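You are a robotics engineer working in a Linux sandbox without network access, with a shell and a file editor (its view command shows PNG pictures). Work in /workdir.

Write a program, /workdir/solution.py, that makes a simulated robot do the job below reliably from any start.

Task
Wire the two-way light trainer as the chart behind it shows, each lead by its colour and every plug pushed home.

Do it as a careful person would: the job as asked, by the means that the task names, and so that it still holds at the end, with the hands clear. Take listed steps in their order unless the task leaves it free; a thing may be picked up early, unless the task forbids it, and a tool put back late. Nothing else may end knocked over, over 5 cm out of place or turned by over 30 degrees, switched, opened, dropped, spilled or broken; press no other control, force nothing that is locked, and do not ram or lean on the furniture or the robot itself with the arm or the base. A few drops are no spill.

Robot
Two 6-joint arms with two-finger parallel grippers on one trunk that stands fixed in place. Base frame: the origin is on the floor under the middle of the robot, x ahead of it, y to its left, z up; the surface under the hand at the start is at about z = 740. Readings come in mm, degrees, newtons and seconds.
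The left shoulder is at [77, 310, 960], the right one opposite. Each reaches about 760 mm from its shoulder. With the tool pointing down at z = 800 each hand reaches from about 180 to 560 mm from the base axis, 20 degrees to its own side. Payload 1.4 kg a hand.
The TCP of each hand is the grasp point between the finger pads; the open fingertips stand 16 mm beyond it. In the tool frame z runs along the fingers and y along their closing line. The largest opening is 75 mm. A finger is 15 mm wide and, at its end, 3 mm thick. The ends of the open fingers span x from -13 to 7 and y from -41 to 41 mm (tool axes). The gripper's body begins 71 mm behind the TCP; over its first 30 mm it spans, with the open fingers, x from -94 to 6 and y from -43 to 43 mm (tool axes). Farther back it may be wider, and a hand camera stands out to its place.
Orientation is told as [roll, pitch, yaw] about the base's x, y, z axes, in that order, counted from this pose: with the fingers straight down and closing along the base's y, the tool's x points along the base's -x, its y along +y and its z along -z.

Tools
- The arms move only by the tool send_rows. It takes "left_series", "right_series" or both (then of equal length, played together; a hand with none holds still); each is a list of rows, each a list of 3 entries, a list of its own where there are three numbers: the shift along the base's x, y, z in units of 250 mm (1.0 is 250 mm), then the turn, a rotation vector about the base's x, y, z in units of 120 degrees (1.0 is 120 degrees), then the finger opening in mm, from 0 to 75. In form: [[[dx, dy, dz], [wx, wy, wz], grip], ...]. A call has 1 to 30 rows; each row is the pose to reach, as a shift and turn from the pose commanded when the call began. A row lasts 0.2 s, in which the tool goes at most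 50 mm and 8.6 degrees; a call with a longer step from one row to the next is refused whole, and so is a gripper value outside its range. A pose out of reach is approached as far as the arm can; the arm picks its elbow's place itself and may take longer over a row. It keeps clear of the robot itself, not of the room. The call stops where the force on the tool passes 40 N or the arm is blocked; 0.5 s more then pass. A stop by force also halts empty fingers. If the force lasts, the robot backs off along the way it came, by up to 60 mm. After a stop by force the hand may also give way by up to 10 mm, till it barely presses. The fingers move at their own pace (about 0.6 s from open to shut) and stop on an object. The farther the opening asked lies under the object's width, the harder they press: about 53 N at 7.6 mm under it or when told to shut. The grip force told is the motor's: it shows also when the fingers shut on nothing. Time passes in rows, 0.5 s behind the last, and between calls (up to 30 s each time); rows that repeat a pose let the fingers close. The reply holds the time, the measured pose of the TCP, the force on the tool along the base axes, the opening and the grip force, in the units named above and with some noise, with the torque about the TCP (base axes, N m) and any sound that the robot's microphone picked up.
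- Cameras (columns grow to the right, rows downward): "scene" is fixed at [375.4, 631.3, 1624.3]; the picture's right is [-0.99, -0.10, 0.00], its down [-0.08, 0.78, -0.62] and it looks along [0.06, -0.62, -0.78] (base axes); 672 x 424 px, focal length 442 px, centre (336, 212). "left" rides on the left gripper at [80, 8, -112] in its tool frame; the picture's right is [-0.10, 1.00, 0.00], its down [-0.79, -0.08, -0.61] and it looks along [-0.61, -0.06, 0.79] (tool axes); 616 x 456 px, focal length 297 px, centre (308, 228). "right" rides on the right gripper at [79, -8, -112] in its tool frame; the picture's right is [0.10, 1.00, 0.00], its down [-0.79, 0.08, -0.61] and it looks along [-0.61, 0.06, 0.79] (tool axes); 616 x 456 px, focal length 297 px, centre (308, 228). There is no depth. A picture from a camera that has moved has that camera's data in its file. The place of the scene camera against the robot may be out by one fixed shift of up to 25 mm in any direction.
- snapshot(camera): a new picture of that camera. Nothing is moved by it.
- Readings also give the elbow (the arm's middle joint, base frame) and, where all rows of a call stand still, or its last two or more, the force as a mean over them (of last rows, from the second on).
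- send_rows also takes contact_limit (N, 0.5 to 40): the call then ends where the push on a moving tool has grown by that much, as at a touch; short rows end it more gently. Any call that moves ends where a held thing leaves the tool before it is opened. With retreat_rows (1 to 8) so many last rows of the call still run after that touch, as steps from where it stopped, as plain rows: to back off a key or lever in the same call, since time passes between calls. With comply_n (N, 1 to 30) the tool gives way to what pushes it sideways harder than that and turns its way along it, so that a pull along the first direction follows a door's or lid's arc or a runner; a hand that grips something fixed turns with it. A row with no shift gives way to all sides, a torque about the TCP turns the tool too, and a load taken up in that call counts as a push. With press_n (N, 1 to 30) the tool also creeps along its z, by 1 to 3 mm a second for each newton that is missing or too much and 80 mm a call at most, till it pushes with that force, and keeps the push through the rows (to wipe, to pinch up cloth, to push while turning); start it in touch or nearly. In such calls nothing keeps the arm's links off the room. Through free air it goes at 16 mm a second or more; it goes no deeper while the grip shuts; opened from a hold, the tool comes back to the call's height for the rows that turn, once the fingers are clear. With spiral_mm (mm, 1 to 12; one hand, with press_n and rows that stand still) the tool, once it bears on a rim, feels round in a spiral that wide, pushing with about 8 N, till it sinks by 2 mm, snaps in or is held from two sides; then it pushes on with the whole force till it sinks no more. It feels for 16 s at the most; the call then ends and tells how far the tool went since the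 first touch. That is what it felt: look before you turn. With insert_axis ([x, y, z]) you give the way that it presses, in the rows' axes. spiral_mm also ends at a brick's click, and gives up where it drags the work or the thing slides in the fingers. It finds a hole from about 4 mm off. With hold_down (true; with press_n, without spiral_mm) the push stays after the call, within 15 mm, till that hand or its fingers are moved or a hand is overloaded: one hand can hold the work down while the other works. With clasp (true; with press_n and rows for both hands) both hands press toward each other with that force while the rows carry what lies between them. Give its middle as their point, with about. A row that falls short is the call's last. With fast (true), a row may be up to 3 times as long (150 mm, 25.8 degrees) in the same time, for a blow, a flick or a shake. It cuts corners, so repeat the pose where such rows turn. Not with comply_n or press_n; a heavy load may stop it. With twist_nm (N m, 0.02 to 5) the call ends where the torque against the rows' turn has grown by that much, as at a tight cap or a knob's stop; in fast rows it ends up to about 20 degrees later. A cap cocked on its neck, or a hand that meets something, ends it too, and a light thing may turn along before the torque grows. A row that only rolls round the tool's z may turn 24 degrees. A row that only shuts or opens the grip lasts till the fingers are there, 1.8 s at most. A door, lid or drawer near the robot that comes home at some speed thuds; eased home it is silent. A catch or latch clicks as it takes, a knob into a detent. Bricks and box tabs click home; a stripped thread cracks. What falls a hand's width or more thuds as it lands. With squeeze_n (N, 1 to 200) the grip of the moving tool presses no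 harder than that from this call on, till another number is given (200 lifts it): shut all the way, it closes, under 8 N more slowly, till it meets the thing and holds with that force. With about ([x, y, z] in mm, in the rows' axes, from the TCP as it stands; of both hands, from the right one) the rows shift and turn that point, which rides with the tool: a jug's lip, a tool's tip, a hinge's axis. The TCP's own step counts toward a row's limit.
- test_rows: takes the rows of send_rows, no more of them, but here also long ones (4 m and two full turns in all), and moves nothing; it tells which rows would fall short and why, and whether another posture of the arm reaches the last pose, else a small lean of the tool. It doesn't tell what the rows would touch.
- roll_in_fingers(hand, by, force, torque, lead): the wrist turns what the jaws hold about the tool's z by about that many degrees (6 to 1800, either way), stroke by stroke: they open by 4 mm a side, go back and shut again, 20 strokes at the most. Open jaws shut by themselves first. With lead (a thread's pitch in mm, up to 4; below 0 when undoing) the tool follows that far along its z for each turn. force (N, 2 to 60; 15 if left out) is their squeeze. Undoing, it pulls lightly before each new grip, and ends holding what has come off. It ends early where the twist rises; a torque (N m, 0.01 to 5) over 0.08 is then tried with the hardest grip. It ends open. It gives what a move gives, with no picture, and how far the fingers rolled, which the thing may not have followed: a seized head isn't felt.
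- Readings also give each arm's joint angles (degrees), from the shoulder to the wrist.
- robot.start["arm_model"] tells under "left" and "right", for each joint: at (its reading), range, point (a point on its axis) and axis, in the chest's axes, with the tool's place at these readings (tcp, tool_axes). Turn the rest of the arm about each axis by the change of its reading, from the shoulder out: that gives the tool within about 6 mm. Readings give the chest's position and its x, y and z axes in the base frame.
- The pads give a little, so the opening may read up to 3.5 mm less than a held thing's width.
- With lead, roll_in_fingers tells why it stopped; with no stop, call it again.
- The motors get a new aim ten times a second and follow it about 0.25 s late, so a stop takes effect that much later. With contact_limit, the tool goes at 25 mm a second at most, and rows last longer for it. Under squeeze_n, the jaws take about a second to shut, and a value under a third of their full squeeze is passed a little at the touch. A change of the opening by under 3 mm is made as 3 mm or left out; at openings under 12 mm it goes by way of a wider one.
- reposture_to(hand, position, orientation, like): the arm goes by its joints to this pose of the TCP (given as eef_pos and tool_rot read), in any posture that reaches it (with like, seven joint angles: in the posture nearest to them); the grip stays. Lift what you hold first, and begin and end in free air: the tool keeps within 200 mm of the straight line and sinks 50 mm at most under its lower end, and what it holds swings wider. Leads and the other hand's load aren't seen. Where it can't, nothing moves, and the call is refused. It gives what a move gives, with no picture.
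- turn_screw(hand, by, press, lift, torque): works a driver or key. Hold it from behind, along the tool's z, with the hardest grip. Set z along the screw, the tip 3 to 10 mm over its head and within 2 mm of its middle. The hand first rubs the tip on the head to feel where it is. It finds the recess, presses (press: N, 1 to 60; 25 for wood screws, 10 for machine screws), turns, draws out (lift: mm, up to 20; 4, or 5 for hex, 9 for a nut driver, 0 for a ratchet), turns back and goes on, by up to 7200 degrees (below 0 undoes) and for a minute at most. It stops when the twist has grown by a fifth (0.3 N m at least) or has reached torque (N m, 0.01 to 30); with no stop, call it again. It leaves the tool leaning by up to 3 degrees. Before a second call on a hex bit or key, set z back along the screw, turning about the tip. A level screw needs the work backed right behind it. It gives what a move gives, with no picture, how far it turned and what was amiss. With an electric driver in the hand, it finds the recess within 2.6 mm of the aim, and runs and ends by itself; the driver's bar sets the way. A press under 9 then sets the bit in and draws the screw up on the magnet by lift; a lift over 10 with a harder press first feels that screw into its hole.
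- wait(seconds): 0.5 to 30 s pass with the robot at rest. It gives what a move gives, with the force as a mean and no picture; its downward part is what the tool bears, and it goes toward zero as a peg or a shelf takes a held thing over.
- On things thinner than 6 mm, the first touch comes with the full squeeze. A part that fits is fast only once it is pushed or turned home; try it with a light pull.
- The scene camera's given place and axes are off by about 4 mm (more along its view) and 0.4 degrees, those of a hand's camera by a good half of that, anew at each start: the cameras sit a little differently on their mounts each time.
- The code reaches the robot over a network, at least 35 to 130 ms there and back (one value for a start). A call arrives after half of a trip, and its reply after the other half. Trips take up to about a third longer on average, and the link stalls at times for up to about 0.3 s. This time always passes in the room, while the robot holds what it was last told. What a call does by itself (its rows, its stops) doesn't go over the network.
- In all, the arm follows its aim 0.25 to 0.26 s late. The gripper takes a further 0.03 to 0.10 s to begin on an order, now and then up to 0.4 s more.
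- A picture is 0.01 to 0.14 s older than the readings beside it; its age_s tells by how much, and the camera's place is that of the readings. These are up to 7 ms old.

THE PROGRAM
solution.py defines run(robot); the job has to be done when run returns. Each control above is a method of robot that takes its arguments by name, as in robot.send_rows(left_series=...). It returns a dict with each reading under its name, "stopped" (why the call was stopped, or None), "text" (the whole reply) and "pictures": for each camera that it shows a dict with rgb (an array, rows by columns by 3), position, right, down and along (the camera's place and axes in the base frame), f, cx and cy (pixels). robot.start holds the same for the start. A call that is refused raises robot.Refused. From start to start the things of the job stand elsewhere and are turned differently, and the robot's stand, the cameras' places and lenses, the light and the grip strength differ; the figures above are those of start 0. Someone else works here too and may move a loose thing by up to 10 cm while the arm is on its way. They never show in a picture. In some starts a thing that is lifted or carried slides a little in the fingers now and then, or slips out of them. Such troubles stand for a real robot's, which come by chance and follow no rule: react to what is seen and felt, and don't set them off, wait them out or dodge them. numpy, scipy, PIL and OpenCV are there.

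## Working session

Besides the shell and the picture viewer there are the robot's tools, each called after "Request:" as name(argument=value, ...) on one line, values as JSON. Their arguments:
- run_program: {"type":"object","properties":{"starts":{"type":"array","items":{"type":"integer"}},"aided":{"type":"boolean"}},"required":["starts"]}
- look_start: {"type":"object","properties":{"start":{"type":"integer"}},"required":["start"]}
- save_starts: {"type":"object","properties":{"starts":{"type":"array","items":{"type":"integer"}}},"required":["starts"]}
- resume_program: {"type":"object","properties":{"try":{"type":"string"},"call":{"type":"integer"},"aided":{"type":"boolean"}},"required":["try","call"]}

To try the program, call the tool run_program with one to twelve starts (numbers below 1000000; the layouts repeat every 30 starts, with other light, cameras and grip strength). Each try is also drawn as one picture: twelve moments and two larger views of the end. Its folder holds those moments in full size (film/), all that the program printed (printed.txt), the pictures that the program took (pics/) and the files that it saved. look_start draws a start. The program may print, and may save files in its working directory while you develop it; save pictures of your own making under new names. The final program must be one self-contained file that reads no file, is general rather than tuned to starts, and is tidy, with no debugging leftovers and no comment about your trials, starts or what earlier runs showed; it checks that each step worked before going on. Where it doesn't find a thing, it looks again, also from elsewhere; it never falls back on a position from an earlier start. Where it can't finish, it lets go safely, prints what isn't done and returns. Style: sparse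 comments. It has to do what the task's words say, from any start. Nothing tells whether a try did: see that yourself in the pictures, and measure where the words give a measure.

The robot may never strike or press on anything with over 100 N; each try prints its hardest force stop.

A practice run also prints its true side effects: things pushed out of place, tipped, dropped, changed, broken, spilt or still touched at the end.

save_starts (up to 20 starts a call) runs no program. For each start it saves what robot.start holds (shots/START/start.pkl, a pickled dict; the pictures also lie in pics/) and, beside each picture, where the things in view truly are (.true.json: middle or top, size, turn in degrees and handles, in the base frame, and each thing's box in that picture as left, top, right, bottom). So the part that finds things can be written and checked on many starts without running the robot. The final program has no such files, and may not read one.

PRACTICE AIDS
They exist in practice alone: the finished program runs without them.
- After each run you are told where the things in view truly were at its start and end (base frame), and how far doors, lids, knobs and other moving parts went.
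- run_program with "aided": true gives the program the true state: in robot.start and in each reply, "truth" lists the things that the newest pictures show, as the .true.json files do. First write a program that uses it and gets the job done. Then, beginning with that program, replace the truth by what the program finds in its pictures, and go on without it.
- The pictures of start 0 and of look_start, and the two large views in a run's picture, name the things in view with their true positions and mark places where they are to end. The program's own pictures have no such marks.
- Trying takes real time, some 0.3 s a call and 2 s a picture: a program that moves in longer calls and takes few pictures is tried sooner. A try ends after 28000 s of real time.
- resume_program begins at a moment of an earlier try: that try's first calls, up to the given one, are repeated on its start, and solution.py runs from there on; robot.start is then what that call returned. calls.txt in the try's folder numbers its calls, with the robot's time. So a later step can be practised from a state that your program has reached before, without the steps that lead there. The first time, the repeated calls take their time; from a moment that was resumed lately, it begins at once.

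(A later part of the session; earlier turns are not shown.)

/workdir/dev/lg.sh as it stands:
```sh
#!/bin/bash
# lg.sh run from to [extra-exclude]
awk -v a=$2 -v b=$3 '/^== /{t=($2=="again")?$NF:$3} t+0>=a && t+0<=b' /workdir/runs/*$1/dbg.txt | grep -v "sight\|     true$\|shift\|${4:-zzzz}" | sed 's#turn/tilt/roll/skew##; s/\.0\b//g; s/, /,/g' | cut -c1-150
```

```bash
cd /workdir/runs; F="before\|hold\|met\|eased\|seen\|push\|snap\|tried\|grip\|scan [0-9]* [a-z]*$"; ../dev/lg.sh 015_start25 1 800 "$F" | awk '/true/{if($0==p)next; p=$0}1' | grep -v "lifted.*stray 0$\|touch" | head -120
```

```text
== green 54.5 []
 plan green 0 left 8.2 [-58,70.4] -113.1  0 25 8 20 True
  scan 17 green 0.70@[-18,52,-113] 0.67@[-60,71,-113]
  scan 18 green 0.62@[-60,73,-112] 0.57@[-18,54,-114]
== green 94.2 [0]
  scan 24 green 0.53@[-14,51,-113]
 plan green 11 left 53.1 [-14.4,50.7] -113.1  0 25 32 20 True
  scan 25 green 0.73@[-15,51,-112]
  !! 106.3 stopped in row 5 (left hand): the force on the tool passed its limit at 46 N (the readings None
  SETBACK stopped in row 5 (left hand): the force on the tool passed its limit at 46 N (the readings are from after the stop); the commanded pose is n
== green 107.9 [0]
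 plan green 11 left 63.2 [-15.4,51.4] -112.3  0 25 32 30 True
  scan 26 green 0.74@[-16,50,-113]
  !! 111.2 stopped in row 5 (left hand): the force on the tool passed its limit at 49 N (the readings None
  SETBACK stopped in row 5 (left hand): the force on the tool passed its limit at 49 N (the readings are from after the stop); the commanded pose is n
== green 112.8 [0]
 plan green 11 left 72.5 [-15.9,49.5] -113.4  180 34 -32 0 False
  scan 27 green 0.69@[-16,51,-115]
  scan 28 green 0.52@[-16,53,-115]
  SETBACK the plug has left the fingers
== green 129.8 [0]
 plan green 11 left 80.3 [-16.1,52.8] -114.7  0 25 24 20 True
  SETBACK no plug within reach was found
== blue 153 [0]
 plan blue 10 right 0 [-118.5,-79.7] 76  0 25 0 0 True
  scan 36 blue 0.78@[-120,-77,78] 0.75@[-75,-87,77]
     true [-124,-85,75] [-79,-96,75]
  scan 37 blue 0.77@[-120,-76,78]
  scan 40 blue 0.70@[-76,-88,77]
     true [-79,-96,75]
== blue 189.5 [0,10]
 plan blue 1 left 3.7 [-75.7,-87.5] 77  0 25 0 -10 True
  scan 41 blue 0.76@[-78,-88,77]
  scan 42 blue 0.74@[-78,-87,77]
== grey 231.7 [0,1,10]
 plan grey 5 left 0 [-16.6,336.2] -73.7  0 25 0 0 True
  scan 45 grey 0.60@[-22,335,-72] 0.47@[-65,319,-70]
     true [-5,324,-73] [-50,311,-73]
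  scan 46 grey 0.61@[-23,334,-72]
     true [-172,20,-87]
== grey 274.8 [0,1,5,10]
  SETBACK no plug within reach was found
== orange 291.1 [0,1,5,10]
 plan orange 9 right 0 [17.2,-315.5] 92  0 25 0 0 True
  scan 56 orange 0.82@[18,-312,92] 0.80@[63,-310,93]
     true [10,-321,90] [56,-320,90]
  scan 57 orange 0.79@[18,-314,91]
  scan 62 orange 0.80@[-52,-264,-29]
     true [-58,-272,-31]
== orange 348.8 [0,1,5,9,10]
 plan orange 8 left 1.2 [-52.1,-263.6] -29.2  0 25 0 0 True
  scan 63 orange 0.83@[-49,-266,-28]
  scan 64 orange 0.78@[-48,-267,-28]
== again 8 left -46 13 32 398
== brown 422.4 [0,1,5,8,9,10]
 plan brown 2 left 10.1 [49.5,324.5] -106.5  0 25 0 20 True
  scan 69 brown 0.74@[49,325,-105] 0.72@[93,312,-106]
     true [108,296,-108] [65,311,-108]
  scan 70 brown 0.69@[49,325,-105] 0.65@[91,314,-106]
  scan 73 brown 0.65@[-62,289,38]
     true [-51,280,37]
== brown 470 [0,1,2,5,8,9,10]
 plan brown 3 left 0 [-61.7,289.2] 38.2  0 25 0 0 True
  scan 74 brown 0.78@[-64,287,38]
  scan 75 brown 0.73@[-65,287,38]
== black 507.2 [0,1,2,3,5,8,9,10]
 plan black 6 right 30.4 [219,-269.2] 112.1  0 34 -32 -10 True
  scan 78 black 0.69@[226,-271,111] 0.65@[183,-288,110]
     true [173,-294,110] [216,-278,110]
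  !! lag [0.2,-1.6,4.3,-2.8,0.4,-0.1] q [10.5,78,29.8,43.1,63.9,-90.2] F [-1.7,0.5,0.2]
  scan 79 black 0.53@[225,-278,111]
  SETBACK the plug has left the fingers
== black 525.3 [0,1,2,3,5,8,9,10]
 plan black 6 right 17.2 [182.9,-287.9] 110.2  0 34 -24 -10 True
  scan 80 black 0.73@[235,-277,107] 0.64@[180,-297,109]
     true [173,-293,110] [227,-275,106]
  scan 81 black 0.61@[181,-293,111]
  SETBACK the plug has left the fingers
== black 537.6 [0,1,2,3,5,8,9,10]
 plan black 6 right 26.7 [181.2,-292.6] 111.1  0 34 -16 -30 True
  scan 82 black 0.75@[235,-270,107] 0.74@[190,-283,107]
     true [184,-287,106] [227,-275,106]
  scan 83 black 0.75@[234,-271,109] 0.62@[191,-286,107]
  setback with plug: the pin does not find the socket
  rest 4.3 [-56,-54,-34] -0 clutter 0
  SETBACK the pin does not find the socket
== black 615 [0,1,2,3,5,8,9,10]
 plan black 6 left 0.1 [-57.6,-54.5] 0  0 25 0 0 True
  scan 91 black 0.76@[-49,-55,1] 0.58@[-87,-188,-41]
     true [-50,-63,-1] [-92,-197,-43]
  scan 92 black 0.65@[-51,-56,1]
  scan 95 black 0.50@[-195,-121,92]
     true [-96,-194,-42]
== black 654.2 [0,1,2,3,5,6,8,9,10]
 plan black 4 left 2.7 [-86.7,-188.1] -41  0 25 0 0 True
  scan 96 black 0.74@[-91,-188,-40]
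  scan 97 black 0.66@[-92,-188,-40]
== green 697.7 [0,1,2,3,4,5,6,8,9,10]
     true [-3,39,-88]
  SETBACK no plug within reach was found
== grey 715.8 [0,1,2,3,4,5,6,8,9,10]
     true [-172,20,-87]
  SETBACK no plug within reach was found
== green 741.1 [0,1,2,3,4,5,6,8,9,10]
     true [-4,39,-88]
  SETBACK no plug within reach was found
== grey 759.4 [0,1,2,3,4,5,6,8,9,10]
     true [-173,20,-87]
  scan 128 grey 0.31@[-106,20,-18]
 plan grey 7 left 0 [-106,19.9] -18.2  0 25 0 0 True
  scan 129 grey 0.31@[-105,24,-15]
  SETBACK the plug is not where it was
== grey 771.8 [0,1,2,3,4,5,6,8,9,10]
  SETBACK no plug within reach was found
END 807.7 [7,11] MB 183 cpu 49.8
```

```bash
cd /workdir/runs; F="before\|hold\|met\|eased\|seen\|push\|snap\|tried\|grip\|scan [0-9]* [a-z]*$"; ../dev/lg.sh 015_start14 80 420 "$F" | awk '/true/{if($0==p)next; p=$0}1' | grep -v "lifted.*stray 0$" | head -60; echo; echo START 3; ../dev/lg.sh 015_start3 1 760 "$F" | awk '/true/{if($0==p)next; p=$0}1' | grep -v "lifted.*stray 0$\|touch" | grep -A200 "== grey" | head -70
```

```text
== green 91 [0]
 plan green 11 left 27 [-56.7,163.1] -88.6  0 25 0 10 False
  scan 22 green 0.69@[-57,167,-89]
  scan 23 green 0.63@[-57,169,-89]
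  touch [-0.3,-2.6,-1.4] gap -1.2 F [-0.6,1.2,5.8]
  rest 1 [-104,-126,-34] 0 clutter 0
== green 118.8 [0]
 plan green 11 right 0 [-103.5,-124.8] -0.3  0 25 0 0 True
  scan 25 green 0.75@[-99,-122,-43]
 plan green 11 right 0 [-99.2,-122] -42.9  0 25 0 0 True
  scan 26 green 0.77@[-100,-122,-42]
  scan 27 green 0.70@[-100,-121,-42]
  touch [-1.1,-1.8,-0.8] gap -0.8 F [-0.7,-0.6,5.2]
== blue 160.6 [0,11]
 plan blue 10 right 6.1 [-82.2,-261.7] 123.5  0 25 0 -20 True
  scan 30 blue 0.75@[-48,-236,123] 0.75@[-87,-260,123]
     true [-95,-267,123] [-55,-243,123]
  scan 31 blue 0.72@[-87,-261,123] 0.67@[-49,-236,123]
  touch [-0.7,-0.8,-0.8] gap -0.8 F [0.4,-0.3,2.4]
  scan 34 blue 0.34@[-35,-190,95]
     true [-44,-199,95]
== blue 202.3 [0,10,11]
 plan blue 1 right 65.5 [-35.2,-190.1] 94.8  0 25 -8 0 False
  scan 36 blue 0.53@[-35,-189,94]
 plan blue 1 right 65.7 [-35.5,-188.7] 93.6  0 25 -8 0 False
  scan 38 blue 0.51@[-36,-189,94]
 plan blue 1 right 65.7 [-36.1,-188.9] 93.7  0 25 -8 0 False
  scan 40 blue 0.52@[-36,-189,94]
 plan blue 1 right 65.6 [-35.5,-188.9] 94  0 25 -8 0 False
  scan 42 blue 0.52@[-36,-188,93]
 plan blue 1 right 65.8 [-35.9,-188.5] 93.2  0 25 -8 0 False
  scan 44 blue 0.53@[-36,-189,93]
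 plan blue 1 right 65.7 [-35.6,-188.9] 93.2  0 25 -8 0 False
  SETBACK no plug could be made out
== blue 242.7 [0,10,11]
  scan 46 blue 0.52@[-35,-189,94]
 plan blue 1 right 65.7 [-35.3,-188.8] 93.6  0 25 -8 0 False
  scan 47 blue 0.30@[-38,-178,93]
 plan blue 1 right 61.8 [-37.9,-178] 93.3  180 34 0 20 False
  scan 48 blue 0.70@[-35,-191,96]
 plan blue 1 right 65.8 [-35.4,-190.6] 96.5  0 25 -8 0 False
  scan 50 blue 0.53@[-35,-189,94]
 plan blue 1 right 65.7 [-35,-188.6] 93.6  0 25 -8 0 False
  scan 52 blue 0.52@[-36,-189,94]
 plan blue 1 right 65.6 [-35.7,-189.2] 93.6  0 25 -8 0 False
  scan 53 blue 0.40@[-39,-178,96]
 plan blue 1 right 57.1 [-38.7,-178] 95.9  180 34 0 20 False
  scan 54 blue 0.69@[-35,-190,96]
  SETBACK no plug could be made out
== blue 286.8 [0,10,11]
 plan blue 1 right 65.5 [-35.2,-190.3] 96.1  0 25 -8 0 False
  scan 55 blue 0.33@[-39,-177,96]
 plan blue 1 right 56.1 [-38.9,-176.7] 95.9  180 34 0 20 False
  scan 56 blue 0.70@[-35,-191,96]
 plan blue 1 right 65.5 [-35.4,-190.8] 95.7  0 25 -8 0 False
  scan 58 blue 0.50@[-35,-189,93]
 plan blue 1 right 65.7 [-35.5,-189] 93.4  0 25 -8 0 False
  scan 60 blue 0.52@[-36,-189,94]
 plan blue 1 right 65.6 [-35.7,-189] 93.6  0 25 -8 0 False
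  scan 62 blue 0.52@[-36,-189,94]

START 3
== grey 542.9 [0,1,6,8,9,10,11]
 plan grey 5 left 4.8 [37.4,315.7] -87.5  0 34 0 0 True
  scan 83 grey 0.32@[-60,192,70]
     true [-97,216,78] [-50,220,164]
 plan grey 5 right 17.9 [-60,191.7] 69.7  0 25 -16 0 True
  scan 84 grey 0.65@[-93,199,80]
 plan grey 5 right 2.7 [-92.9,198.8] 79.6  0 25 0 0 True
  scan 85 grey 0.64@[-92,197,79]
  scan 86 grey 0.63@[-93,199,81]
  scan 93 grey 0.42@[-91,44,-96]
     true [-62,208,-111]
== again 5 left -46 10.7 32 630
== grey 652.6 [0,1,5,6,8,9,10,11]
 plan grey 7 right 14.1 [-91.2,43.9] -95.7  0 25 0 30 True
     true [-58,207,-115]
  scan 97 grey 0.31@[-91,45,-98]
 plan grey 7 right 15.3 [-90.5,45.3] -98  0 25 0 30 True
  scan 99 grey 0.33@[-90,46,-98]
 plan grey 7 right 15.2 [-89.6,45.5] -97.8  0 25 0 30 True
  scan 101 grey 0.32@[-90,45,-97]
 plan grey 7 right 14.9 [-89.9,45.5] -97.1  0 25 0 30 True
  scan 103 grey 0.32@[-90,45,-97]
 plan grey 7 right 14.9 [-90.3,45.2] -97.1  0 25 0 30 True
  scan 105 grey 0.30@[-90,45,-97]
 plan grey 7 right 14.7 [-90.4,45.1] -96.7  0 25 0 30 True
  SETBACK no plug could be made out
== grey 707.5 [0,1,5,6,8,9,10,11]
  scan 107 grey 0.32@[-90,45,-97]
 plan grey 7 right 15 [-90.3,45.2] -97.3  0 25 0 30 True
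  scan 111 grey 0.43@[-58,169,72]
 plan grey 7 right 5.1 [-57.6,169.1] 71.9  0 34 0 0 True
  scan 113 grey 0.32@[-90,45,-97]
 plan grey 7 right 14.5 [-90.2,44.8] -96.5  0 25 0 30 True
  scan 115 grey 0.31@[-90,45,-99]
 plan grey 7 right 15.8 [-90,45] -98.8  0 25 0 30 True
  scan 117 grey 0.34@[-90,45,-97]
 plan grey 7 right 14.5 [-90.1,44.9] -96.5  0 25 0 30 True
  scan 119 grey 0.33@[-90,45,-99]
 plan grey 7 right 15.9 [-90.3,45.3] -99  0 25 0 30 True
  SETBACK no plug could be made out
```

```bash
cd /workdir/dev; ls; wc -l p*_*.py; cat mk.sh; cat lg.sh; cat p1_geom.py p2_arm.py
```

```text
an1.py
an10.py
an11.py
an12.py
an13.py
an14.py
an15.py
an2.py
an3.py
an4.py
an5.py
an6.py
an7.py
an8.py
an9.py
base0.py
face0.py
geo1.pkl
geo1.py
geo2.pkl
geo2.py
kin.py
lg.sh
lib.py
m0.png
m1.png
m2.png
m3.png
mk.sh
mont.py
old
p1_geom.py
p2_arm.py
p3_face.py
p4_plug.py
p4b_hand.py
p5_move.py
p6_plan.py
p7_job.py
t.png
t2.png
t_cal.py
t_hand.py
t_ik.py
t_map.py
t_plan.py
t_plug.py
t_reach.py
t_x.py
tile.py
trainers.pkl
trainers2.pkl
truth.py
x1.py
x2.py
x3.py
x4.py
x5.py
x6.py
x7.py
xhead.py
  161 p1_geom.py
  191 p2_arm.py
  179 p3_face.py
  156 p4_plug.py
   41 p4b_hand.py
  100 p5_move.py
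  167 p6_plan.py
  450 p7_job.py
 1445 total
#!/bin/bash
# usage: mk.sh parts... -> solution.py
cd /workdir/dev; cat p[1-9]*_*.py > ../solution.py; python3 -m py_compile ../solution.py && wc -l ../solution.py
#!/bin/bash
# lg.sh run from to [extra-exclude]
awk -v a=$2 -v b=$3 '/^== /{t=($2=="again")?$NF:$3} t+0>=a && t+0<=b' /workdir/runs/*$1/dbg.txt | grep -v "sight\|     true$\|shift\|${4:-zzzz}" | sed 's#turn/tilt/roll/skew##; s/\.0\b//g; s/, /,/g' | cut -c1-150
"""Wire the two-way light trainer: find each plug, pick it up and push it into its socket."""
import collections
import itertools
import pickle, time, traceback  #DBG

import cv2
import numpy as np
from scipy.optimize import least_squares, minimize

TABLE = 740.0
SIDES = ('left', 'right')

# Trainer frame: origin in the middle of the socket row, x into the panel, y left, z up.
SOCKET_HEIGHT = 40.0
GROUP = 126.0
SOCKET_Y = [-((i // 3 - 1.5) * GROUP + (i % 3 - 1) * 36.0) for i in range(12)]
SOCKET_LABELS = 'PE N L COM 1 2 1 2 COM L N PE'.split()
CHART = {'green': (0, 11), 'blue': (1, 10), 'brown': (2, 3),
         'black': (4, 6), 'grey': (5, 7), 'orange': (8, 9)}
YELLOW_LABEL = np.array([52.0, 189.0, 34.0])

# Plug frame: origin in the middle of the body, x along the pin.
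BODY, HALF, PIN, TAIL = 15.0, 6.0, 31.0, 24.0
HOME = 14.3

DOWN = np.diag([-1.0, 1.0, -1.0])
LOG, LIMIT = [], 1250  #DBG
cv2.setNumThreads(1)  #DBG
def dbg(*a):  #DBG
    with open('dbg.txt', 'a') as f:  #DBG
        print(*[np.round(x, 1).tolist() if isinstance(x, (np.ndarray, float, np.floating)) else x for x in a], file=f)  #DBG


def rot(degrees):
    return cv2.Rodrigues(np.radians(np.asarray(degrees, float)))[0]


def rotvec(R):
    return np.degrees(cv2.Rodrigues(R)[0].ravel())


def about(axis, degrees):
    angle = np.radians(degrees)
    i, j = (axis + 1) % 3, (axis + 2) % 3
    R = np.zeros(np.shape(angle) + (3, 3))
    R[..., axis, axis] = 1
    R[..., i, i] = R[..., j, j] = np.cos(angle)
    R[..., j, i], R[..., i, j] = np.sin(angle), -np.sin(angle)
    return R


def rot_z(degrees):
    return about(2, degrees)


def wrap(degrees):
    return (degrees + 180.0) % 360.0 - 180.0


def heading(v):
    return np.degrees(np.arctan2(v[..., 1], v[..., 0]))


def norm(v):
    return np.linalg.norm(v, axis=-1)


def ramp(x, zero, one):
    return np.clip((x - zero) / (one - zero), 0, 1)


def blur(image, sigma):
    return cv2.GaussianBlur(image, (0, 0), sigma)


def corners(xs, ys, zs):
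    return np.array(list(itertools.product(xs, ys, zs)), float)


def hand_rotation(yaw, tilt=0.0, roll=0.0):
    """Fingers down, leaning forward by tilt and rolled about the forward direction."""
    return rot_z(yaw) @ about(0, roll) @ about(1, -tilt) @ DOWN


def hand_angles(R):
    """The yaw, tilt and roll of hand_rotation."""
    M = R @ DOWN
    return np.degrees([np.arctan2(-M[0, 1], M[1, 1]), np.arctan2(M[2, 0], M[2, 2]), np.arcsin(M[2, 1])])


class Pose:
    """One rigid pose, or an array of them."""

    def __init__(self, p, R=np.eye(3)):
        self.p, self.R = np.array(p, float), R

    def __matmul__(self, other):
        return Pose((self.R @ other.p[..., None])[..., 0] + self.p, self.R @ other.R)

    def __call__(self, points):
        return np.asarray(points) @ self.R.swapaxes(-1, -2) + (self.p if self.p.ndim == 1 else self.p[..., None, :])

    def __getitem__(self, index):
        return Pose(self.p[index], self.R[index])

    def inv(self):
        back = self.R.swapaxes(-1, -2)
        return Pose(-(back @ self.p[..., None])[..., 0], back)

    def moved(self, shift):
        return Pose(self.p + shift, self.R)

    @property
    def yaw(self):
        return heading(self.R[..., 0])


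class Camera:
    """A pinhole camera; its pose is given in the frame of the points it projects."""

    def __init__(self, pose, f, centre):
        self.pose, self.f, self.centre = pose, f, np.array(centre, float)

    def at(self, pose):
        return Camera(pose, self.f, self.centre)

    def seen_from(self, frame):
        return self.at(frame.inv() @ self.pose)

    def project(self, points):
        q = (points - self.pose.p) @ self.pose.R
        return q[..., :2] / np.maximum(q[..., 2:], 5.0) * self.f + self.centre

    def ray(self, pixels):
        d = (np.asarray(pixels, float) - self.centre) / self.f
        return np.concatenate([d, np.ones_like(d[..., :1])], -1) @ self.pose.R.T

    def on_level(self, pixels, z):
        d = self.ray(pixels)
        return self.pose.p + d * (z - self.pose.p[2]) / np.minimum(d[..., 2:], -1e-3)

    def sample(self, images, points):
        uv = self.project(points).astype(np.float32)
        return [cv2.remap(im, uv[..., 0], uv[..., 1], cv2.INTER_LINEAR) for im in images]

    def silhouette(self, solids, shape, grow=0):
        mask = np.zeros(shape[:2], np.uint8)
        for solid in solids:
            if ((solid - self.pose.p) @ self.pose.R[:, 2]).max() > 5:
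                hull = cv2.convexHull(self.project(solid).round().astype(np.int32))
                cv2.fillConvexPoly(mask, hull, 1)
        return cv2.dilate(mask, np.ones((2 * grow + 1,) * 2, np.uint8)).astype(np.float32)


def stated_camera(picture):
    axes = np.array([picture['right'], picture['down'], picture['along']], float).T
    u, _, vt = np.linalg.svd(axes)
    return Camera(Pose(picture['position'], u @ vt), picture['f'],
                  (picture['cx'] - 0.5, picture['cy'] - 0.5))


FINGER = np.array([[8, 0, 16], [8, 3, 16], [-4, 0, 16], [-4, 3, 16], [8, 7, -8], [-20, 0, -8],
                   [-20, 7, -8], [8, 27, -52], [8, 26, -66], [8, 0, -66], [-52, 0, -52],
                   [-52, 27, -52], [-94, 27, -66], [-94, 0, -66]], float)
FINGER_APEX = np.array([8.5, 1.2, 12.5])
JOINTS = [0, 1, 3, 4, 5, 6]
STICTION = np.array([0.45, 0.9, 0.9, 0.65, 0.55, 0.55])
STIFFNESS = np.array([80.0, 80.0, 80.0, 12.0, 11.0, 11.0])
DETOURS = corners((0, 12, -12, 30, -30, 60, -60, 90, -90), (0, -12, -25, 10),
                  (0, 10, -10, 22, -22, 40, -40, 65, -65, 100, -100, 150, -150, -220))


def fingertips(opening):
    return corners((8, -4), (-opening / 2 - 3, opening / 2 + 3), (16,))


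def gripper_solids(opening):
    solids = [part * [1, s, 1] + [0, s * opening / 2, 0]
              for s in (1, -1) for part in (FINGER[:7], FINGER[4:])]
    return solids + [corners((8, -94), (-46, 46), (-64, -100))]


class Setback(Exception):
    """A step did not work and has to be begun again."""


class Lost(Setback):
    """A thing was not found."""


class Arm:
    """Kinematics of one arm, with the errors between its readings and its true pose."""

    def __init__(self, start, side):
        model, chest = start['arm_model'][side], np.array(start['chest position'], float)
        self.side, self.sign = side, 1 if side == 'left' else -1
        self.q0 = np.array(model['at'], float)[JOINTS]
        # The elbow is kept bent and the wrist off the trunk.
        low, high = np.array(model['range'], float)[JOINTS].T
        self.low = np.maximum(low + 2, [-110, -25, 24, -90, 30, -180])
        self.high = np.minimum(high - 2, [110, 110, 160, 90, 150, 180])
        self.points = np.array(model['point'], float)[JOINTS] + chest
        axes = np.array(model['axis'], float)[JOINTS]
        self.axes = axes / np.linalg.norm(axes, axis=1)[:, None]
        self.tool0 = Pose(np.array(model['tcp']) + chest, rot(rotvec(np.array(model['tool_axes']).T)))
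        self.base = self.points[0]
        self.measure_links()
        self.q = self.q0.copy()
        self.read(start)
        self.cmd, self.aim = self.q.copy(), self.fk(self.q)
        self.grip = 75.0
        self.lens = stated_camera(start['pictures'][side])
        self.stated_mount = self.fk(self.q).inv() @ self.lens.pose
        self.mount_shift = np.zeros(3)
        # Six joint offsets, sag of shoulder and elbow with reach, turn of the camera on its mount.
        self.errors = np.zeros(11)

    def measure_links(self):
        tool, _, points = self.chain(np.array([0.0, 0, 90, 90, 90, 0]))
        wrist = np.r_[points[5, :2], points[4, 2]]
        self.wrist, self.drop = tool.inv()(wrist), points[3, 2] - wrist[2]
        self.shoulder = (points[1] - self.base)[[2, 0]]
        self.links = np.diff(points[1:4, [2, 0]], axis=0)

    def read(self, reply):
        roll, pitch, yaw = reply[self.side + '_tool_rot']
        R = rot_z(yaw) @ about(1, pitch) @ about(0, roll) @ DOWN
        self.q = self.joints_of(Pose(reply[self.side + '_eef_pos'], R),
                                np.array(reply[self.side + '_joint angles'], float)[JOINTS])
        self.opening = reply[self.side + '_opening']
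        self.force = np.array(reply[self.side + '_ft_force'], float)

    def joints_of(self, pose, near):
        q = self.ik(pose, near)
        return near if q is None else q

    def chain(self, q):
        R, t, axes, points = np.eye(3), np.zeros(3), [], []
        for axis, point, angle in zip(self.axes, self.points, q - self.q0):
            axes.append(R @ axis)
            points.append(R @ point + t)
            R = R @ rot(axis * angle)
            t = points[-1] - R @ point
        return Pose(t, R) @ self.tool0, np.array(axes), np.array(points)

    def fk(self, q):
        return self.chain(q)[0]

    def ik(self, pose, q):
        q = np.array(q, float)
        for _ in range(25):
            tool, axes, points = self.chain(q)
            J = np.vstack([np.radians(np.cross(axes, tool.p - points)).T, axes.T])
            error = np.r_[pose.p - tool.p, rotvec(pose.R @ tool.R.T)]
            if np.abs(error).max() < 0.005:
                return q
            step = np.linalg.solve(J.T @ J + 1e-4 * np.eye(6), J.T @ error)
            q += step * min(1.0, 25.0 / np.abs(step).max())
        return None

    def joint_error(self, q, errors=None):
        e = self.errors if errors is None else errors
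        return e[:6] + np.array([0, e[6], e[7], 0, 0, 0]) * (q[..., 1:2] - 30.0) / 30.0

    def tool(self, q=None, errors=None):
        q = self.q if q is None else q
        return self.fk(q + self.joint_error(q, errors))

    def mount(self, errors=None):
        e = self.errors if errors is None else errors
        # Turned about the fingertips, whose place in the picture is known.
        turn, pivot = rot(e[8:]), FINGER_APEX * [1, 0, 1]
        return Pose(pivot - turn @ pivot, turn) @ self.stated_mount.moved(self.mount_shift)

    def posture(self, pose):
        """Joint readings, in closed form, that put the true tool at each pose."""
        wrist = pose.p + pose.R @ self.wrist - self.base
        azimuth = heading(wrist)
        M = rot_z(-azimuth) @ pose.R @ DOWN
        pitch = np.arctan2(M[..., 0, 2], M[..., 2, 2])
        span = np.stack([wrist[..., 2] + self.drop * np.cos(pitch),
                         norm(wrist[..., :2]) + self.drop * np.sin(pitch)], -1) - self.shoulder
        (a, b), (upper, fore) = norm(self.links), heading(self.links)
        bend = np.arccos(np.clip((norm(span) ** 2 - a * a - b * b) / (2 * a * b), -1, 1))
        q1 = heading(span) - np.degrees(np.arctan2(b * np.sin(bend), a + b * np.cos(bend))) - upper
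        q2 = 90 + np.degrees(bend) - (fore - upper)
        q = np.stack([-self.sign * azimuth, q1, q2, 180 + np.degrees(pitch) - q1 - q2,
                      90 - self.sign * np.degrees(np.arcsin(np.clip(M[..., 1, 2], -1, 1))),
                      self.sign * np.degrees(np.arctan2(M[..., 1, 0], M[..., 1, 1]))], -1)
        return q - self.joint_error(q)

    def leeway(self, pose):
        """Degrees left to the nearest joint limit."""
        q = self.posture(pose)
        return np.minimum(q - self.low, self.high - q).min(-1)

    def solve(self, pose):
        q = self.posture(pose)
        if self.leeway(pose) < -1:
            raise Setback('a pose is out of reach')
        q = self.joints_of(pose, q + self.joint_error(q))
        return q - self.joint_error(q)

    def near(self, p, yaw, tilt=25.0, roll=0.0):
        """Joints for the reachable pose that is most like the one given."""
        turn, lean, pull = DETOURS.T
        outward = rot_z(heading(p - self.base))[:, 0]
        poses = Pose(p + pull[:, None] * outward, hand_rotation(yaw + turn, tilt + lean, roll))
        cost = np.abs(DETOURS) @ [0.7, 1, 1] + 100 * np.maximum(0, 3 - self.leeway(poses))
        return np.clip(self.posture(poses[cost.argmin()]), self.low, self.high)

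    def give(self, q, force, point, torque=np.zeros(3)):
        """How far the soft joints must be aimed beyond q to exert a force at a point of the tool."""
        tool, axes, points = self.chain(q + self.joint_error(q))
        return np.degrees((axes * (np.cross(tool(point) - points, force) / 1000 + torque)).sum(1) / STIFFNESS)


class View:
    """One picture of a hand camera."""

    def __init__(self, arm, picture):
        self.arm, self.rgb, self.opening = arm, np.asarray(picture['rgb']), arm.opening
        self.q = arm.joints_of(stated_camera(picture).pose @ arm.stated_mount.inv(), arm.q)
        self.in_hand = arm.lens.at(arm.mount())
        self.free = 1 - self.in_hand.silhouette(gripper_solids(self.opening), self.rgb.shape, 4)
        self.measured = None

    @property
    def camera(self):
        return self.arm.lens.at(self.measured or self.arm.tool(self.q) @ self.arm.mount())


def fingertip_shift(arm, views):
    """How far the camera sits from its stated place, by the tips of the open fingers."""
    bright = np.max([v.rgb.max(-1) for v in views], 0).astype(np.float32)
    tips = np.array([FINGER_APEX * [1, s, 1] + [0, s * views[0].opening / 2, 0] for s in (-1, 1)])
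    found = []
    for u, v in arm.lens.at(arm.stated_mount).project(tips):
        patch = cv2.resize(cv2.getRectSubPix(bright, (41, 51), (u, v + 5)), None, fx=4, fy=4,
                           interpolation=cv2.INTER_CUBIC)
        dark = patch < (np.percentile(patch, 4) + np.percentile(patch[:120], 60)) / 2
        _, labels, stats, _ = cv2.connectedComponentsWithStats(dark.astype(np.uint8))
        rows, cols = np.nonzero(labels == 1 + stats[1:, 4].argmax())
        band = cols[(rows > rows.min() + 8) & (rows < rows.min() + 24)]
        if not 3 < len(band) / 60 < 11:
            return None
        found.append([u - 20.4 + band.mean() / 4, v - 20.4 + rows.min() / 4])
    fit = least_squares(lambda d: (arm.lens.at(arm.stated_mount.moved(d)).project(tips) - found).ravel(),
                        np.zeros(3))
    return fit.x if np.abs(fit.fun).max() < 1.0 and norm(fit.x) < 12 else None
```

```bash
cd /workdir/dev; cat p5_move.py p6_plan.py
```

```text
# A dying swing, which lets the joints settle in the middle of their friction.
DITHER = np.outer((1.5, -1.3, 1.1, -0.9, 0.7, -0.5, 0.3, 0.0), STICTION * [1, 1.35, -1, 1, 1, 1])
STRAIN = np.array([2.5, 3.2, 3.2, 5.5, 5.5, 6.0])


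def glide(arm, start, goal, step=44.0, straight=True):
    """Tool poses from one joint vector to another, turning as the joints would."""
    a, b, count = arm.fk(start), arm.fk(goal), 1
    while True:
        poses = []
        for s in np.linspace(0, 1, count + 1):
            pose, line = arm.fk(start + (goal - start) * s), a.p + (b.p - a.p) * s
            poses.append(Pose(line if straight else np.r_[pose.p[:2], line[2]], pose.R))
        worst = max(max(norm(u.p - v.p) / step, norm(rotvec(u.R @ v.R.T)) / 7.8) for u, v in zip(poses, poses[1:]))
        if worst <= 1:
            return poses[1:]
        count = max(count + 1, int(count * worst))


def route(arm, goals, **manner):
    return [pose for start, goal in zip(goals, goals[1:]) for pose in glide(arm, start, goal, **manner)]


class Rig:
    """Moves the arms and takes pictures."""

    def __init__(self, robot):
        self.robot = robot
        self.arms = [Arm(robot.start, side) for side in SIDES]
        self.snapped = False
        self.reply = robot.start  #DBG

    def play(self, arm, path):
        """Plays a list of tool poses; returns why it stopped, or None."""
        while path:
            turns = [rotvec(pose.R @ arm.aim.R.T) for pose in path[:30]]
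            turns = list(itertools.takewhile(lambda turn: norm(turn) < 150, turns))
            rows = [[((pose.p - arm.aim.p) / 250).tolist(), (turn / 120).tolist(), float(arm.grip)]
                    for pose, turn in zip(path, turns)]
            reply = self.robot.send_rows(**{arm.side + '_series': rows})
            self.reply = reply  #DBG
            arm.read(reply)
            self.snapped |= 'snap' in str(reply.get('heard'))
            arm.aim = arm.fk(arm.q) if reply['stopped'] else path[len(rows) - 1]
            arm.cmd, path = arm.joints_of(arm.aim, arm.q), path[len(rows):]
            LOG.append(('move', dict(side=arm.side, q=arm.q, cmd=arm.cmd, text=reply['text'] if reply['stopped'] or reply.get('heard') else '', clock=reply['clock'], F=arm.force, opening=arm.opening, n=len(rows), by=[f.name for f in traceback.extract_stack()[-4:-1]])))  #DBG
            if reply['stopped'] or reply.get('heard'): dbg('  !!', reply['clock'], str(reply['stopped'])[:90], reply.get('heard'))  #DBG
            if reply['stopped']:
                return reply['stopped']
            if reply['clock'] > LIMIT: raise TimeoutError  #DBG
        return None

    def drive(self, arm, goals, then=(), **manner):
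        """Goes through joint goals, which may lie beyond what the hand touches, and then through offsets."""
        return self.play(arm, route(arm, [arm.cmd, *goals], **manner) + route(arm, [goals[-1], *(goals[-1] + d for d in then)]))

    def move(self, arm, *goals, settle=False, **manner):
        """A move in free air. What the joints then lag by, beyond their friction, is allowed for from there on."""
        if not goals:
            return
        stopped = self.drive(arm, goals, DITHER if settle else (), **manner)
        if stopped:
            raise Setback(stopped)
        lag = arm.cmd - arm.q
        if np.abs(lag).max() > 3: dbg('  !! lag', lag, 'q', arm.q, 'F', arm.force)  #DBG
        if norm(arm.force) > 6 and (np.abs(lag) > STRAIN).any():
            raise Setback('the hand is held back')
        arm.cmd = arm.q + np.clip(lag * (0.25 if settle else 1), -1.5 * STICTION, 1.5 * STICTION)
        arm.aim = arm.fk(arm.cmd)

    def tow(self, arm, *goals):
        """Moves a held plug in short stages, and backs off if a lead holds it back."""
        path = route(arm, [arm.cmd, *goals], step=29)
        while path:
            back, count = arm.cmd, 2 + sum(norm(pose.p - arm.aim.p) < 62 for pose in path[2:5])
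            stopped, path = self.play(arm, path[:count]), path[count:]
            self.check_held(arm)
            if stopped or norm(arm.force) > 4 and (np.abs(arm.cmd - arm.q) > STRAIN).any():
                dbg('  !! caught', arm.cmd - arm.q, 'F', arm.force)  #DBG
                self.drive(arm, [back])
                raise Setback('a lead is caught')

    def check_held(self, arm):
        if arm.opening < 9.5:
            raise Setback('the plug has left the fingers')

    def set_grip(self, arm, opening):
        arm.grip = opening
        self.play(arm, [arm.aim])

    def look(self, arm):
        reply = self.robot.snapshot(camera=arm.side)
        view = View(arm, reply['pictures'][arm.side])
        view.truth = reply.get('truth')  #DBG
        self.n = getattr(self, 'n', 0) + 1; view.n = self.n  #DBG
        view.entry = dict(n=self.n, side=arm.side, picture={**reply['pictures'][arm.side], 'rgb': None}, truth=view.truth, opening=arm.opening, errors=arm.errors.copy(), shift=arm.mount_shift.copy(), q=view.q, place=self.calibration.place.copy(), seated=dict(self.seated), clock=self.reply['clock'], by=traceback.extract_stack()[-2].name)  #DBG
        LOG.append(('snap', view.entry))  #DBG
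        return view


OPEN, SHUT = 26.0, 11.2
STANDOFF = 14.0
FLEX = 0.4
RELAY = 25.0
CAMERA_SOLID = corners((60, 100), (-30, 30), (-92, -135))
MOTOR_SOLID = corners((5, -90), (-55, 55), (-100, -200))
# Room that is better left alone: the chart behind the trainer and the bench to its sides.
SOFT_SOLIDS = [corners((200, 450), (-330, 330), (-40, 300)), corners((-190, 450), (540, 900), (-40, 30)),
               corners((-190, 450), (-900, -560), (-40, 30))]
STRIP = np.stack(np.meshgrid(np.arange(-200.0, 1, 2), np.arange(-420.0, 421, 2), [2 - SOCKET_HEIGHT], indexing='ij'), -1)[:, :, 0]

Plan = collections.namedtuple('Plan', 'cost arm plug tool turn tilt roll skew direct')


def hand_points(opening):
    return np.array([a + (b - a) * s for solid in gripper_solids(opening) + [CAMERA_SOLID, MOTOR_SOLID]
                     for a, b in itertools.combinations(solid, 2) if norm(a - b) > 10 for s in (0, 0.25, 0.5, 0.75, 1)])


def clearance(tools, points, solids):
    points = tools(points).astype(np.float32)
    least = np.full(len(points), 99.0)
    for solid in solids:
        gap = np.maximum(np.float32(solid.min(0)) - points, points - np.float32(solid.max(0)))
        least = np.minimum(least, (norm(np.maximum(gap, 0)) + np.minimum(gap.max(-1), 0)).min(-1))
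    return least


def grasp_poses(turn, tilt, roll, along, opening):
    """Tool poses in the frame of a lying plug, with the fingertips on the table."""
    R = hand_rotation(0, tilt, roll)
    z = -HALF - (R @ fingertips(opening).T)[..., 2, :].min(-1)
    hand = Pose(np.stack([-(R @ [2, 0, 16])[..., 0], -z * R[..., 2, 1] / R[..., 1, 1], z], -1), R)
    return Pose(np.multiply.outer(along, [1, 0, 0]), rot_z(turn)) @ hand


def at_socket(socket, depth, R=np.eye(3), offset=(0, 0)):
    """A plug's pose in the trainer frame, with the tip of its pin at that depth."""
    return Pose([depth, SOCKET_Y[socket] + offset[0], offset[1]], R) @ Pose([-PIN, 0, 0])


class Planner:
    """Chooses arms, grasps and places to lay a plug down."""

    def __init__(self, calibration, seated):
        self.calibration, self.seated = calibration, seated
        self.arms = calibration.arms
        options = np.array(list(itertools.product((0, 180), (0, 10, -10, 20, -20, 30, -30), (0, 8, -8, 16, -16, 24, -24, 32, -32),
                                                  (25, 16, 34, 6), (-3, -7))), float)
        self.turn, self.skew, self.roll, self.tilt, self.along = options.T
        self.grasps = grasp_poses(self.turn + self.skew, self.tilt, self.roll, self.along, OPEN)
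        self.holds = grasp_poses(0, self.tilt[:8], 0, self.along[:8], SHUT)
        self.style = (0.2 * np.abs(self.tilt - 25) + 0.2 * np.abs(self.roll) + self.roll ** 2 / 100 + self.turn / 40
                      + 0.1 * np.abs(self.skew) + self.skew ** 2 / 100 - 0.3 * (self.along + 3))
        self.open_hand, self.shut_hand = [np.unique(hand_points(o), axis=0) for o in (OPEN, SHUT)]
        self.clutter = np.full(STRIP.shape[:2], 0.3, np.float32)
        self.failures = []

    def solids(self):
        return TRAINER_SOLIDS + [corners((-44, 0), SOCKET_Y[s] + np.array([-7, 7]), (-7, 7)) for s in self.seated]

    def table_cost(self, arm, tools):
        """The cost of putting the open hand at each of these poses; infinite where it cannot go."""
        leeway = np.minimum(arm.leeway(tools), arm.leeway(tools.moved([0, 0, 25])))
        cost, reached = np.full(len(leeway), np.inf), leeway > 1
        if reached.any():
            local = self.calibration.trainer.inv() @ tools[reached]
            cords = [corners((-80, -44), SOCKET_Y[s] + np.array([-15, 15]), (-30, 4)) for s in self.seated]
            hard = clearance(local, self.open_hand, self.solids())
            soft = clearance(local, self.open_hand, SOFT_SOLIDS + cords)
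            cost[reached] = np.where(hard < -3, np.inf, 5 * ramp(leeway[reached], 10, 0) + 8 * ramp(hard, 14, 4)
                                     + 30 * ramp(hard, 4, -3) + 10 * ramp(soft, 5, -40))
        return cost

    def socket_cost(self, arm, holds, socket):
        """For each way of holding a plug, the cost of pushing it home and the best roll about its pin."""
        rolls, costs = np.array([0, 12, -12]), []
        for roll in rolls:
            home, before = [at_socket(socket, depth, about(0, roll)) @ holds for depth in (HOME, -STANDOFF)]
            leeway = np.minimum(arm.leeway(self.calibration.trainer @ home),
                                arm.leeway(self.calibration.trainer @ before) + 7)
            room = clearance(home, self.shut_hand, TRAINER_SOLIDS)
            costs.append(np.where((leeway < 10) | (room < 0), np.inf,
                                  abs(roll) / 4 + 8 * ramp(leeway, 25, 10) + 10 * ramp(room, 4, 0)))
        return np.min(costs, 0), rolls[np.argmin(costs, 0)]

    def pick(self, plug, socket, arms):
        """The best way to pick a plug up: straight for its socket, or else to lay it down better."""
        tools, best = plug @ self.grasps, Plan(np.inf, *[None] * 8)
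        for arm in arms:
            onward = np.resize(self.socket_cost(arm, self.holds, socket)[0], len(self.turn)) + self.turn
            cost = self.style + np.minimum(onward, RELAY) + 1e4 * (arm.leeway(tools) < 1)
            for failed in self.failures:
                if norm(failed.plug.p - plug.p) < 15:
                    cost += 6 + 12 * ramp(np.abs(self.skew - failed.skew) + np.abs(self.roll - failed.roll), 25, 0)
            for batch in np.array_split(np.argsort(cost), 40):
                if cost[batch[0]] > min(best.cost, 1e3):
                    break
                total = cost[batch] + self.table_cost(arm, tools[batch])
                if total.min() < best.cost:
                    i = batch[total.argmin()]
                    best = Plan(total.min(), arm, plug, tools[i], self.turn[i], self.tilt[i], self.roll[i],
                                self.skew[i], onward[i] < RELAY)
        return best

    def note_clutter(self, scan):
        points = self.calibration.trainer(STRIP)
        seen = scan.sees(points)
        self.clutter[seen] = 1 - scan.camera.sample([scan.wood], points)[0][seen]

    def resting_place(self, arm, hold, socket, anchor, nearby):
        """Where to lay a held plug so that some arm can take it from there to its socket."""
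        x, y, yaw = corners(np.arange(-140, -50, 12), np.arange(-360, 361, 18), np.arange(-120, 121, 20)).T
        spots = Pose(np.stack([x, y, 0 * x + HALF - SOCKET_HEIGHT], -1), rot_z(yaw))
        cord = spots([[-55, 0, 0]])[:, 0]
        footprint = (spots(corners(np.arange(-18, 25, 3), np.arange(-18, 19, 3), (0,))) - STRIP[0, 0]) / 2
        clutter = cv2.remap(self.clutter, np.float32(footprint[..., 1]), np.float32(footprint[..., 0]), cv2.INTER_LINEAR)
        cost = 80 * clutter.mean(1) + 0.02 * np.abs(yaw) + 0.01 * np.abs(y - SOCKET_Y[socket]) + 10 * ramp(cord[:, 0], -165, -200)
        if anchor is not None:
            span = max(200, abs(SOCKET_Y[anchor] - SOCKET_Y[socket]))
            cost += np.maximum(0, norm(cord - [-60, SOCKET_Y[anchor], 0]) - span) / 2
        spots = self.calibration.trainer @ spots
        if nearby:
            cost += 0.15 * np.abs(norm((spots.p - arm.tool().p)[:, :2]) - 45)
        takers = [(a, self.socket_cost(a, self.holds[:1], socket)[0][0]) for a in self.arms]
        takers = [(a, extra) for a, extra in takers if np.isfinite(extra)]
        if not takers:
            raise Setback('no arm reaches the socket')
        if nearby:
            takers.append((arm, RELAY))
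        reached = (arm.leeway(spots @ hold) > 1) & np.any([a.leeway(spots @ self.grasps[0]) > 1 for a, _ in takers], 0)
        best = np.argsort(cost + 1e4 * ~reached)[:400]
        spots = spots[best]
        cost = cost[best] + self.table_cost(arm, spots @ hold) + np.min(
            [self.table_cost(a, spots @ self.grasps[0]) + extra for a, extra in takers], 0)
        if not np.isfinite(cost.min()):
            raise Setback('there is no place to lay the plug down')
        dbg('  rest', cost.min(), self.calibration.trainer.inv()(spots[cost.argmin()].p), spots[cost.argmin()].yaw - self.calibration.place[3], 'clutter', 100 * clutter.mean(1)[best][cost.argmin()])  #DBG
        return spots[cost.argmin()]


class Approach:
    """A held plug in front of its socket."""

    def __init__(self, arm, frame, hold, socket, roll):
        self.arm, self.frame, self.hold, self.socket, self.roll = arm, frame, hold, socket, roll

    def tool(self, depth, offset=(0, 0)):
        return self.frame @ at_socket(self.socket, depth, about(0, self.roll), offset) @ self.hold

    def aim(self, depth, force=0.0, offset=(0, 0), torque=(0, 0)):
        """Joint goal that pushes with a force; it bears down a little, as the tip rises under load."""
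        q = self.arm.solve(self.tool(depth, offset))
        return q + self.arm.give(q, self.frame.R @ [force, 0, -0.15 * force], self.hold.inv()([PIN, 0, 0]),
                                 self.frame.R @ [0, *torque])

    def push(self, force, torque=(0, 0)):
        return self.aim(HOME + FLEX * force, force, torque=torque)

    def tip(self):
        return (self.frame.inv() @ self.arm.tool() @ self.hold.inv())([PIN, 0, 0]) - [0, SOCKET_Y[self.socket], 0]

    def most_force(self):
        """The hardest push that the wrist bears in this posture."""
        return min(32, 26 / np.abs(self.aim(HOME, 1) - self.aim(HOME)).max())
```

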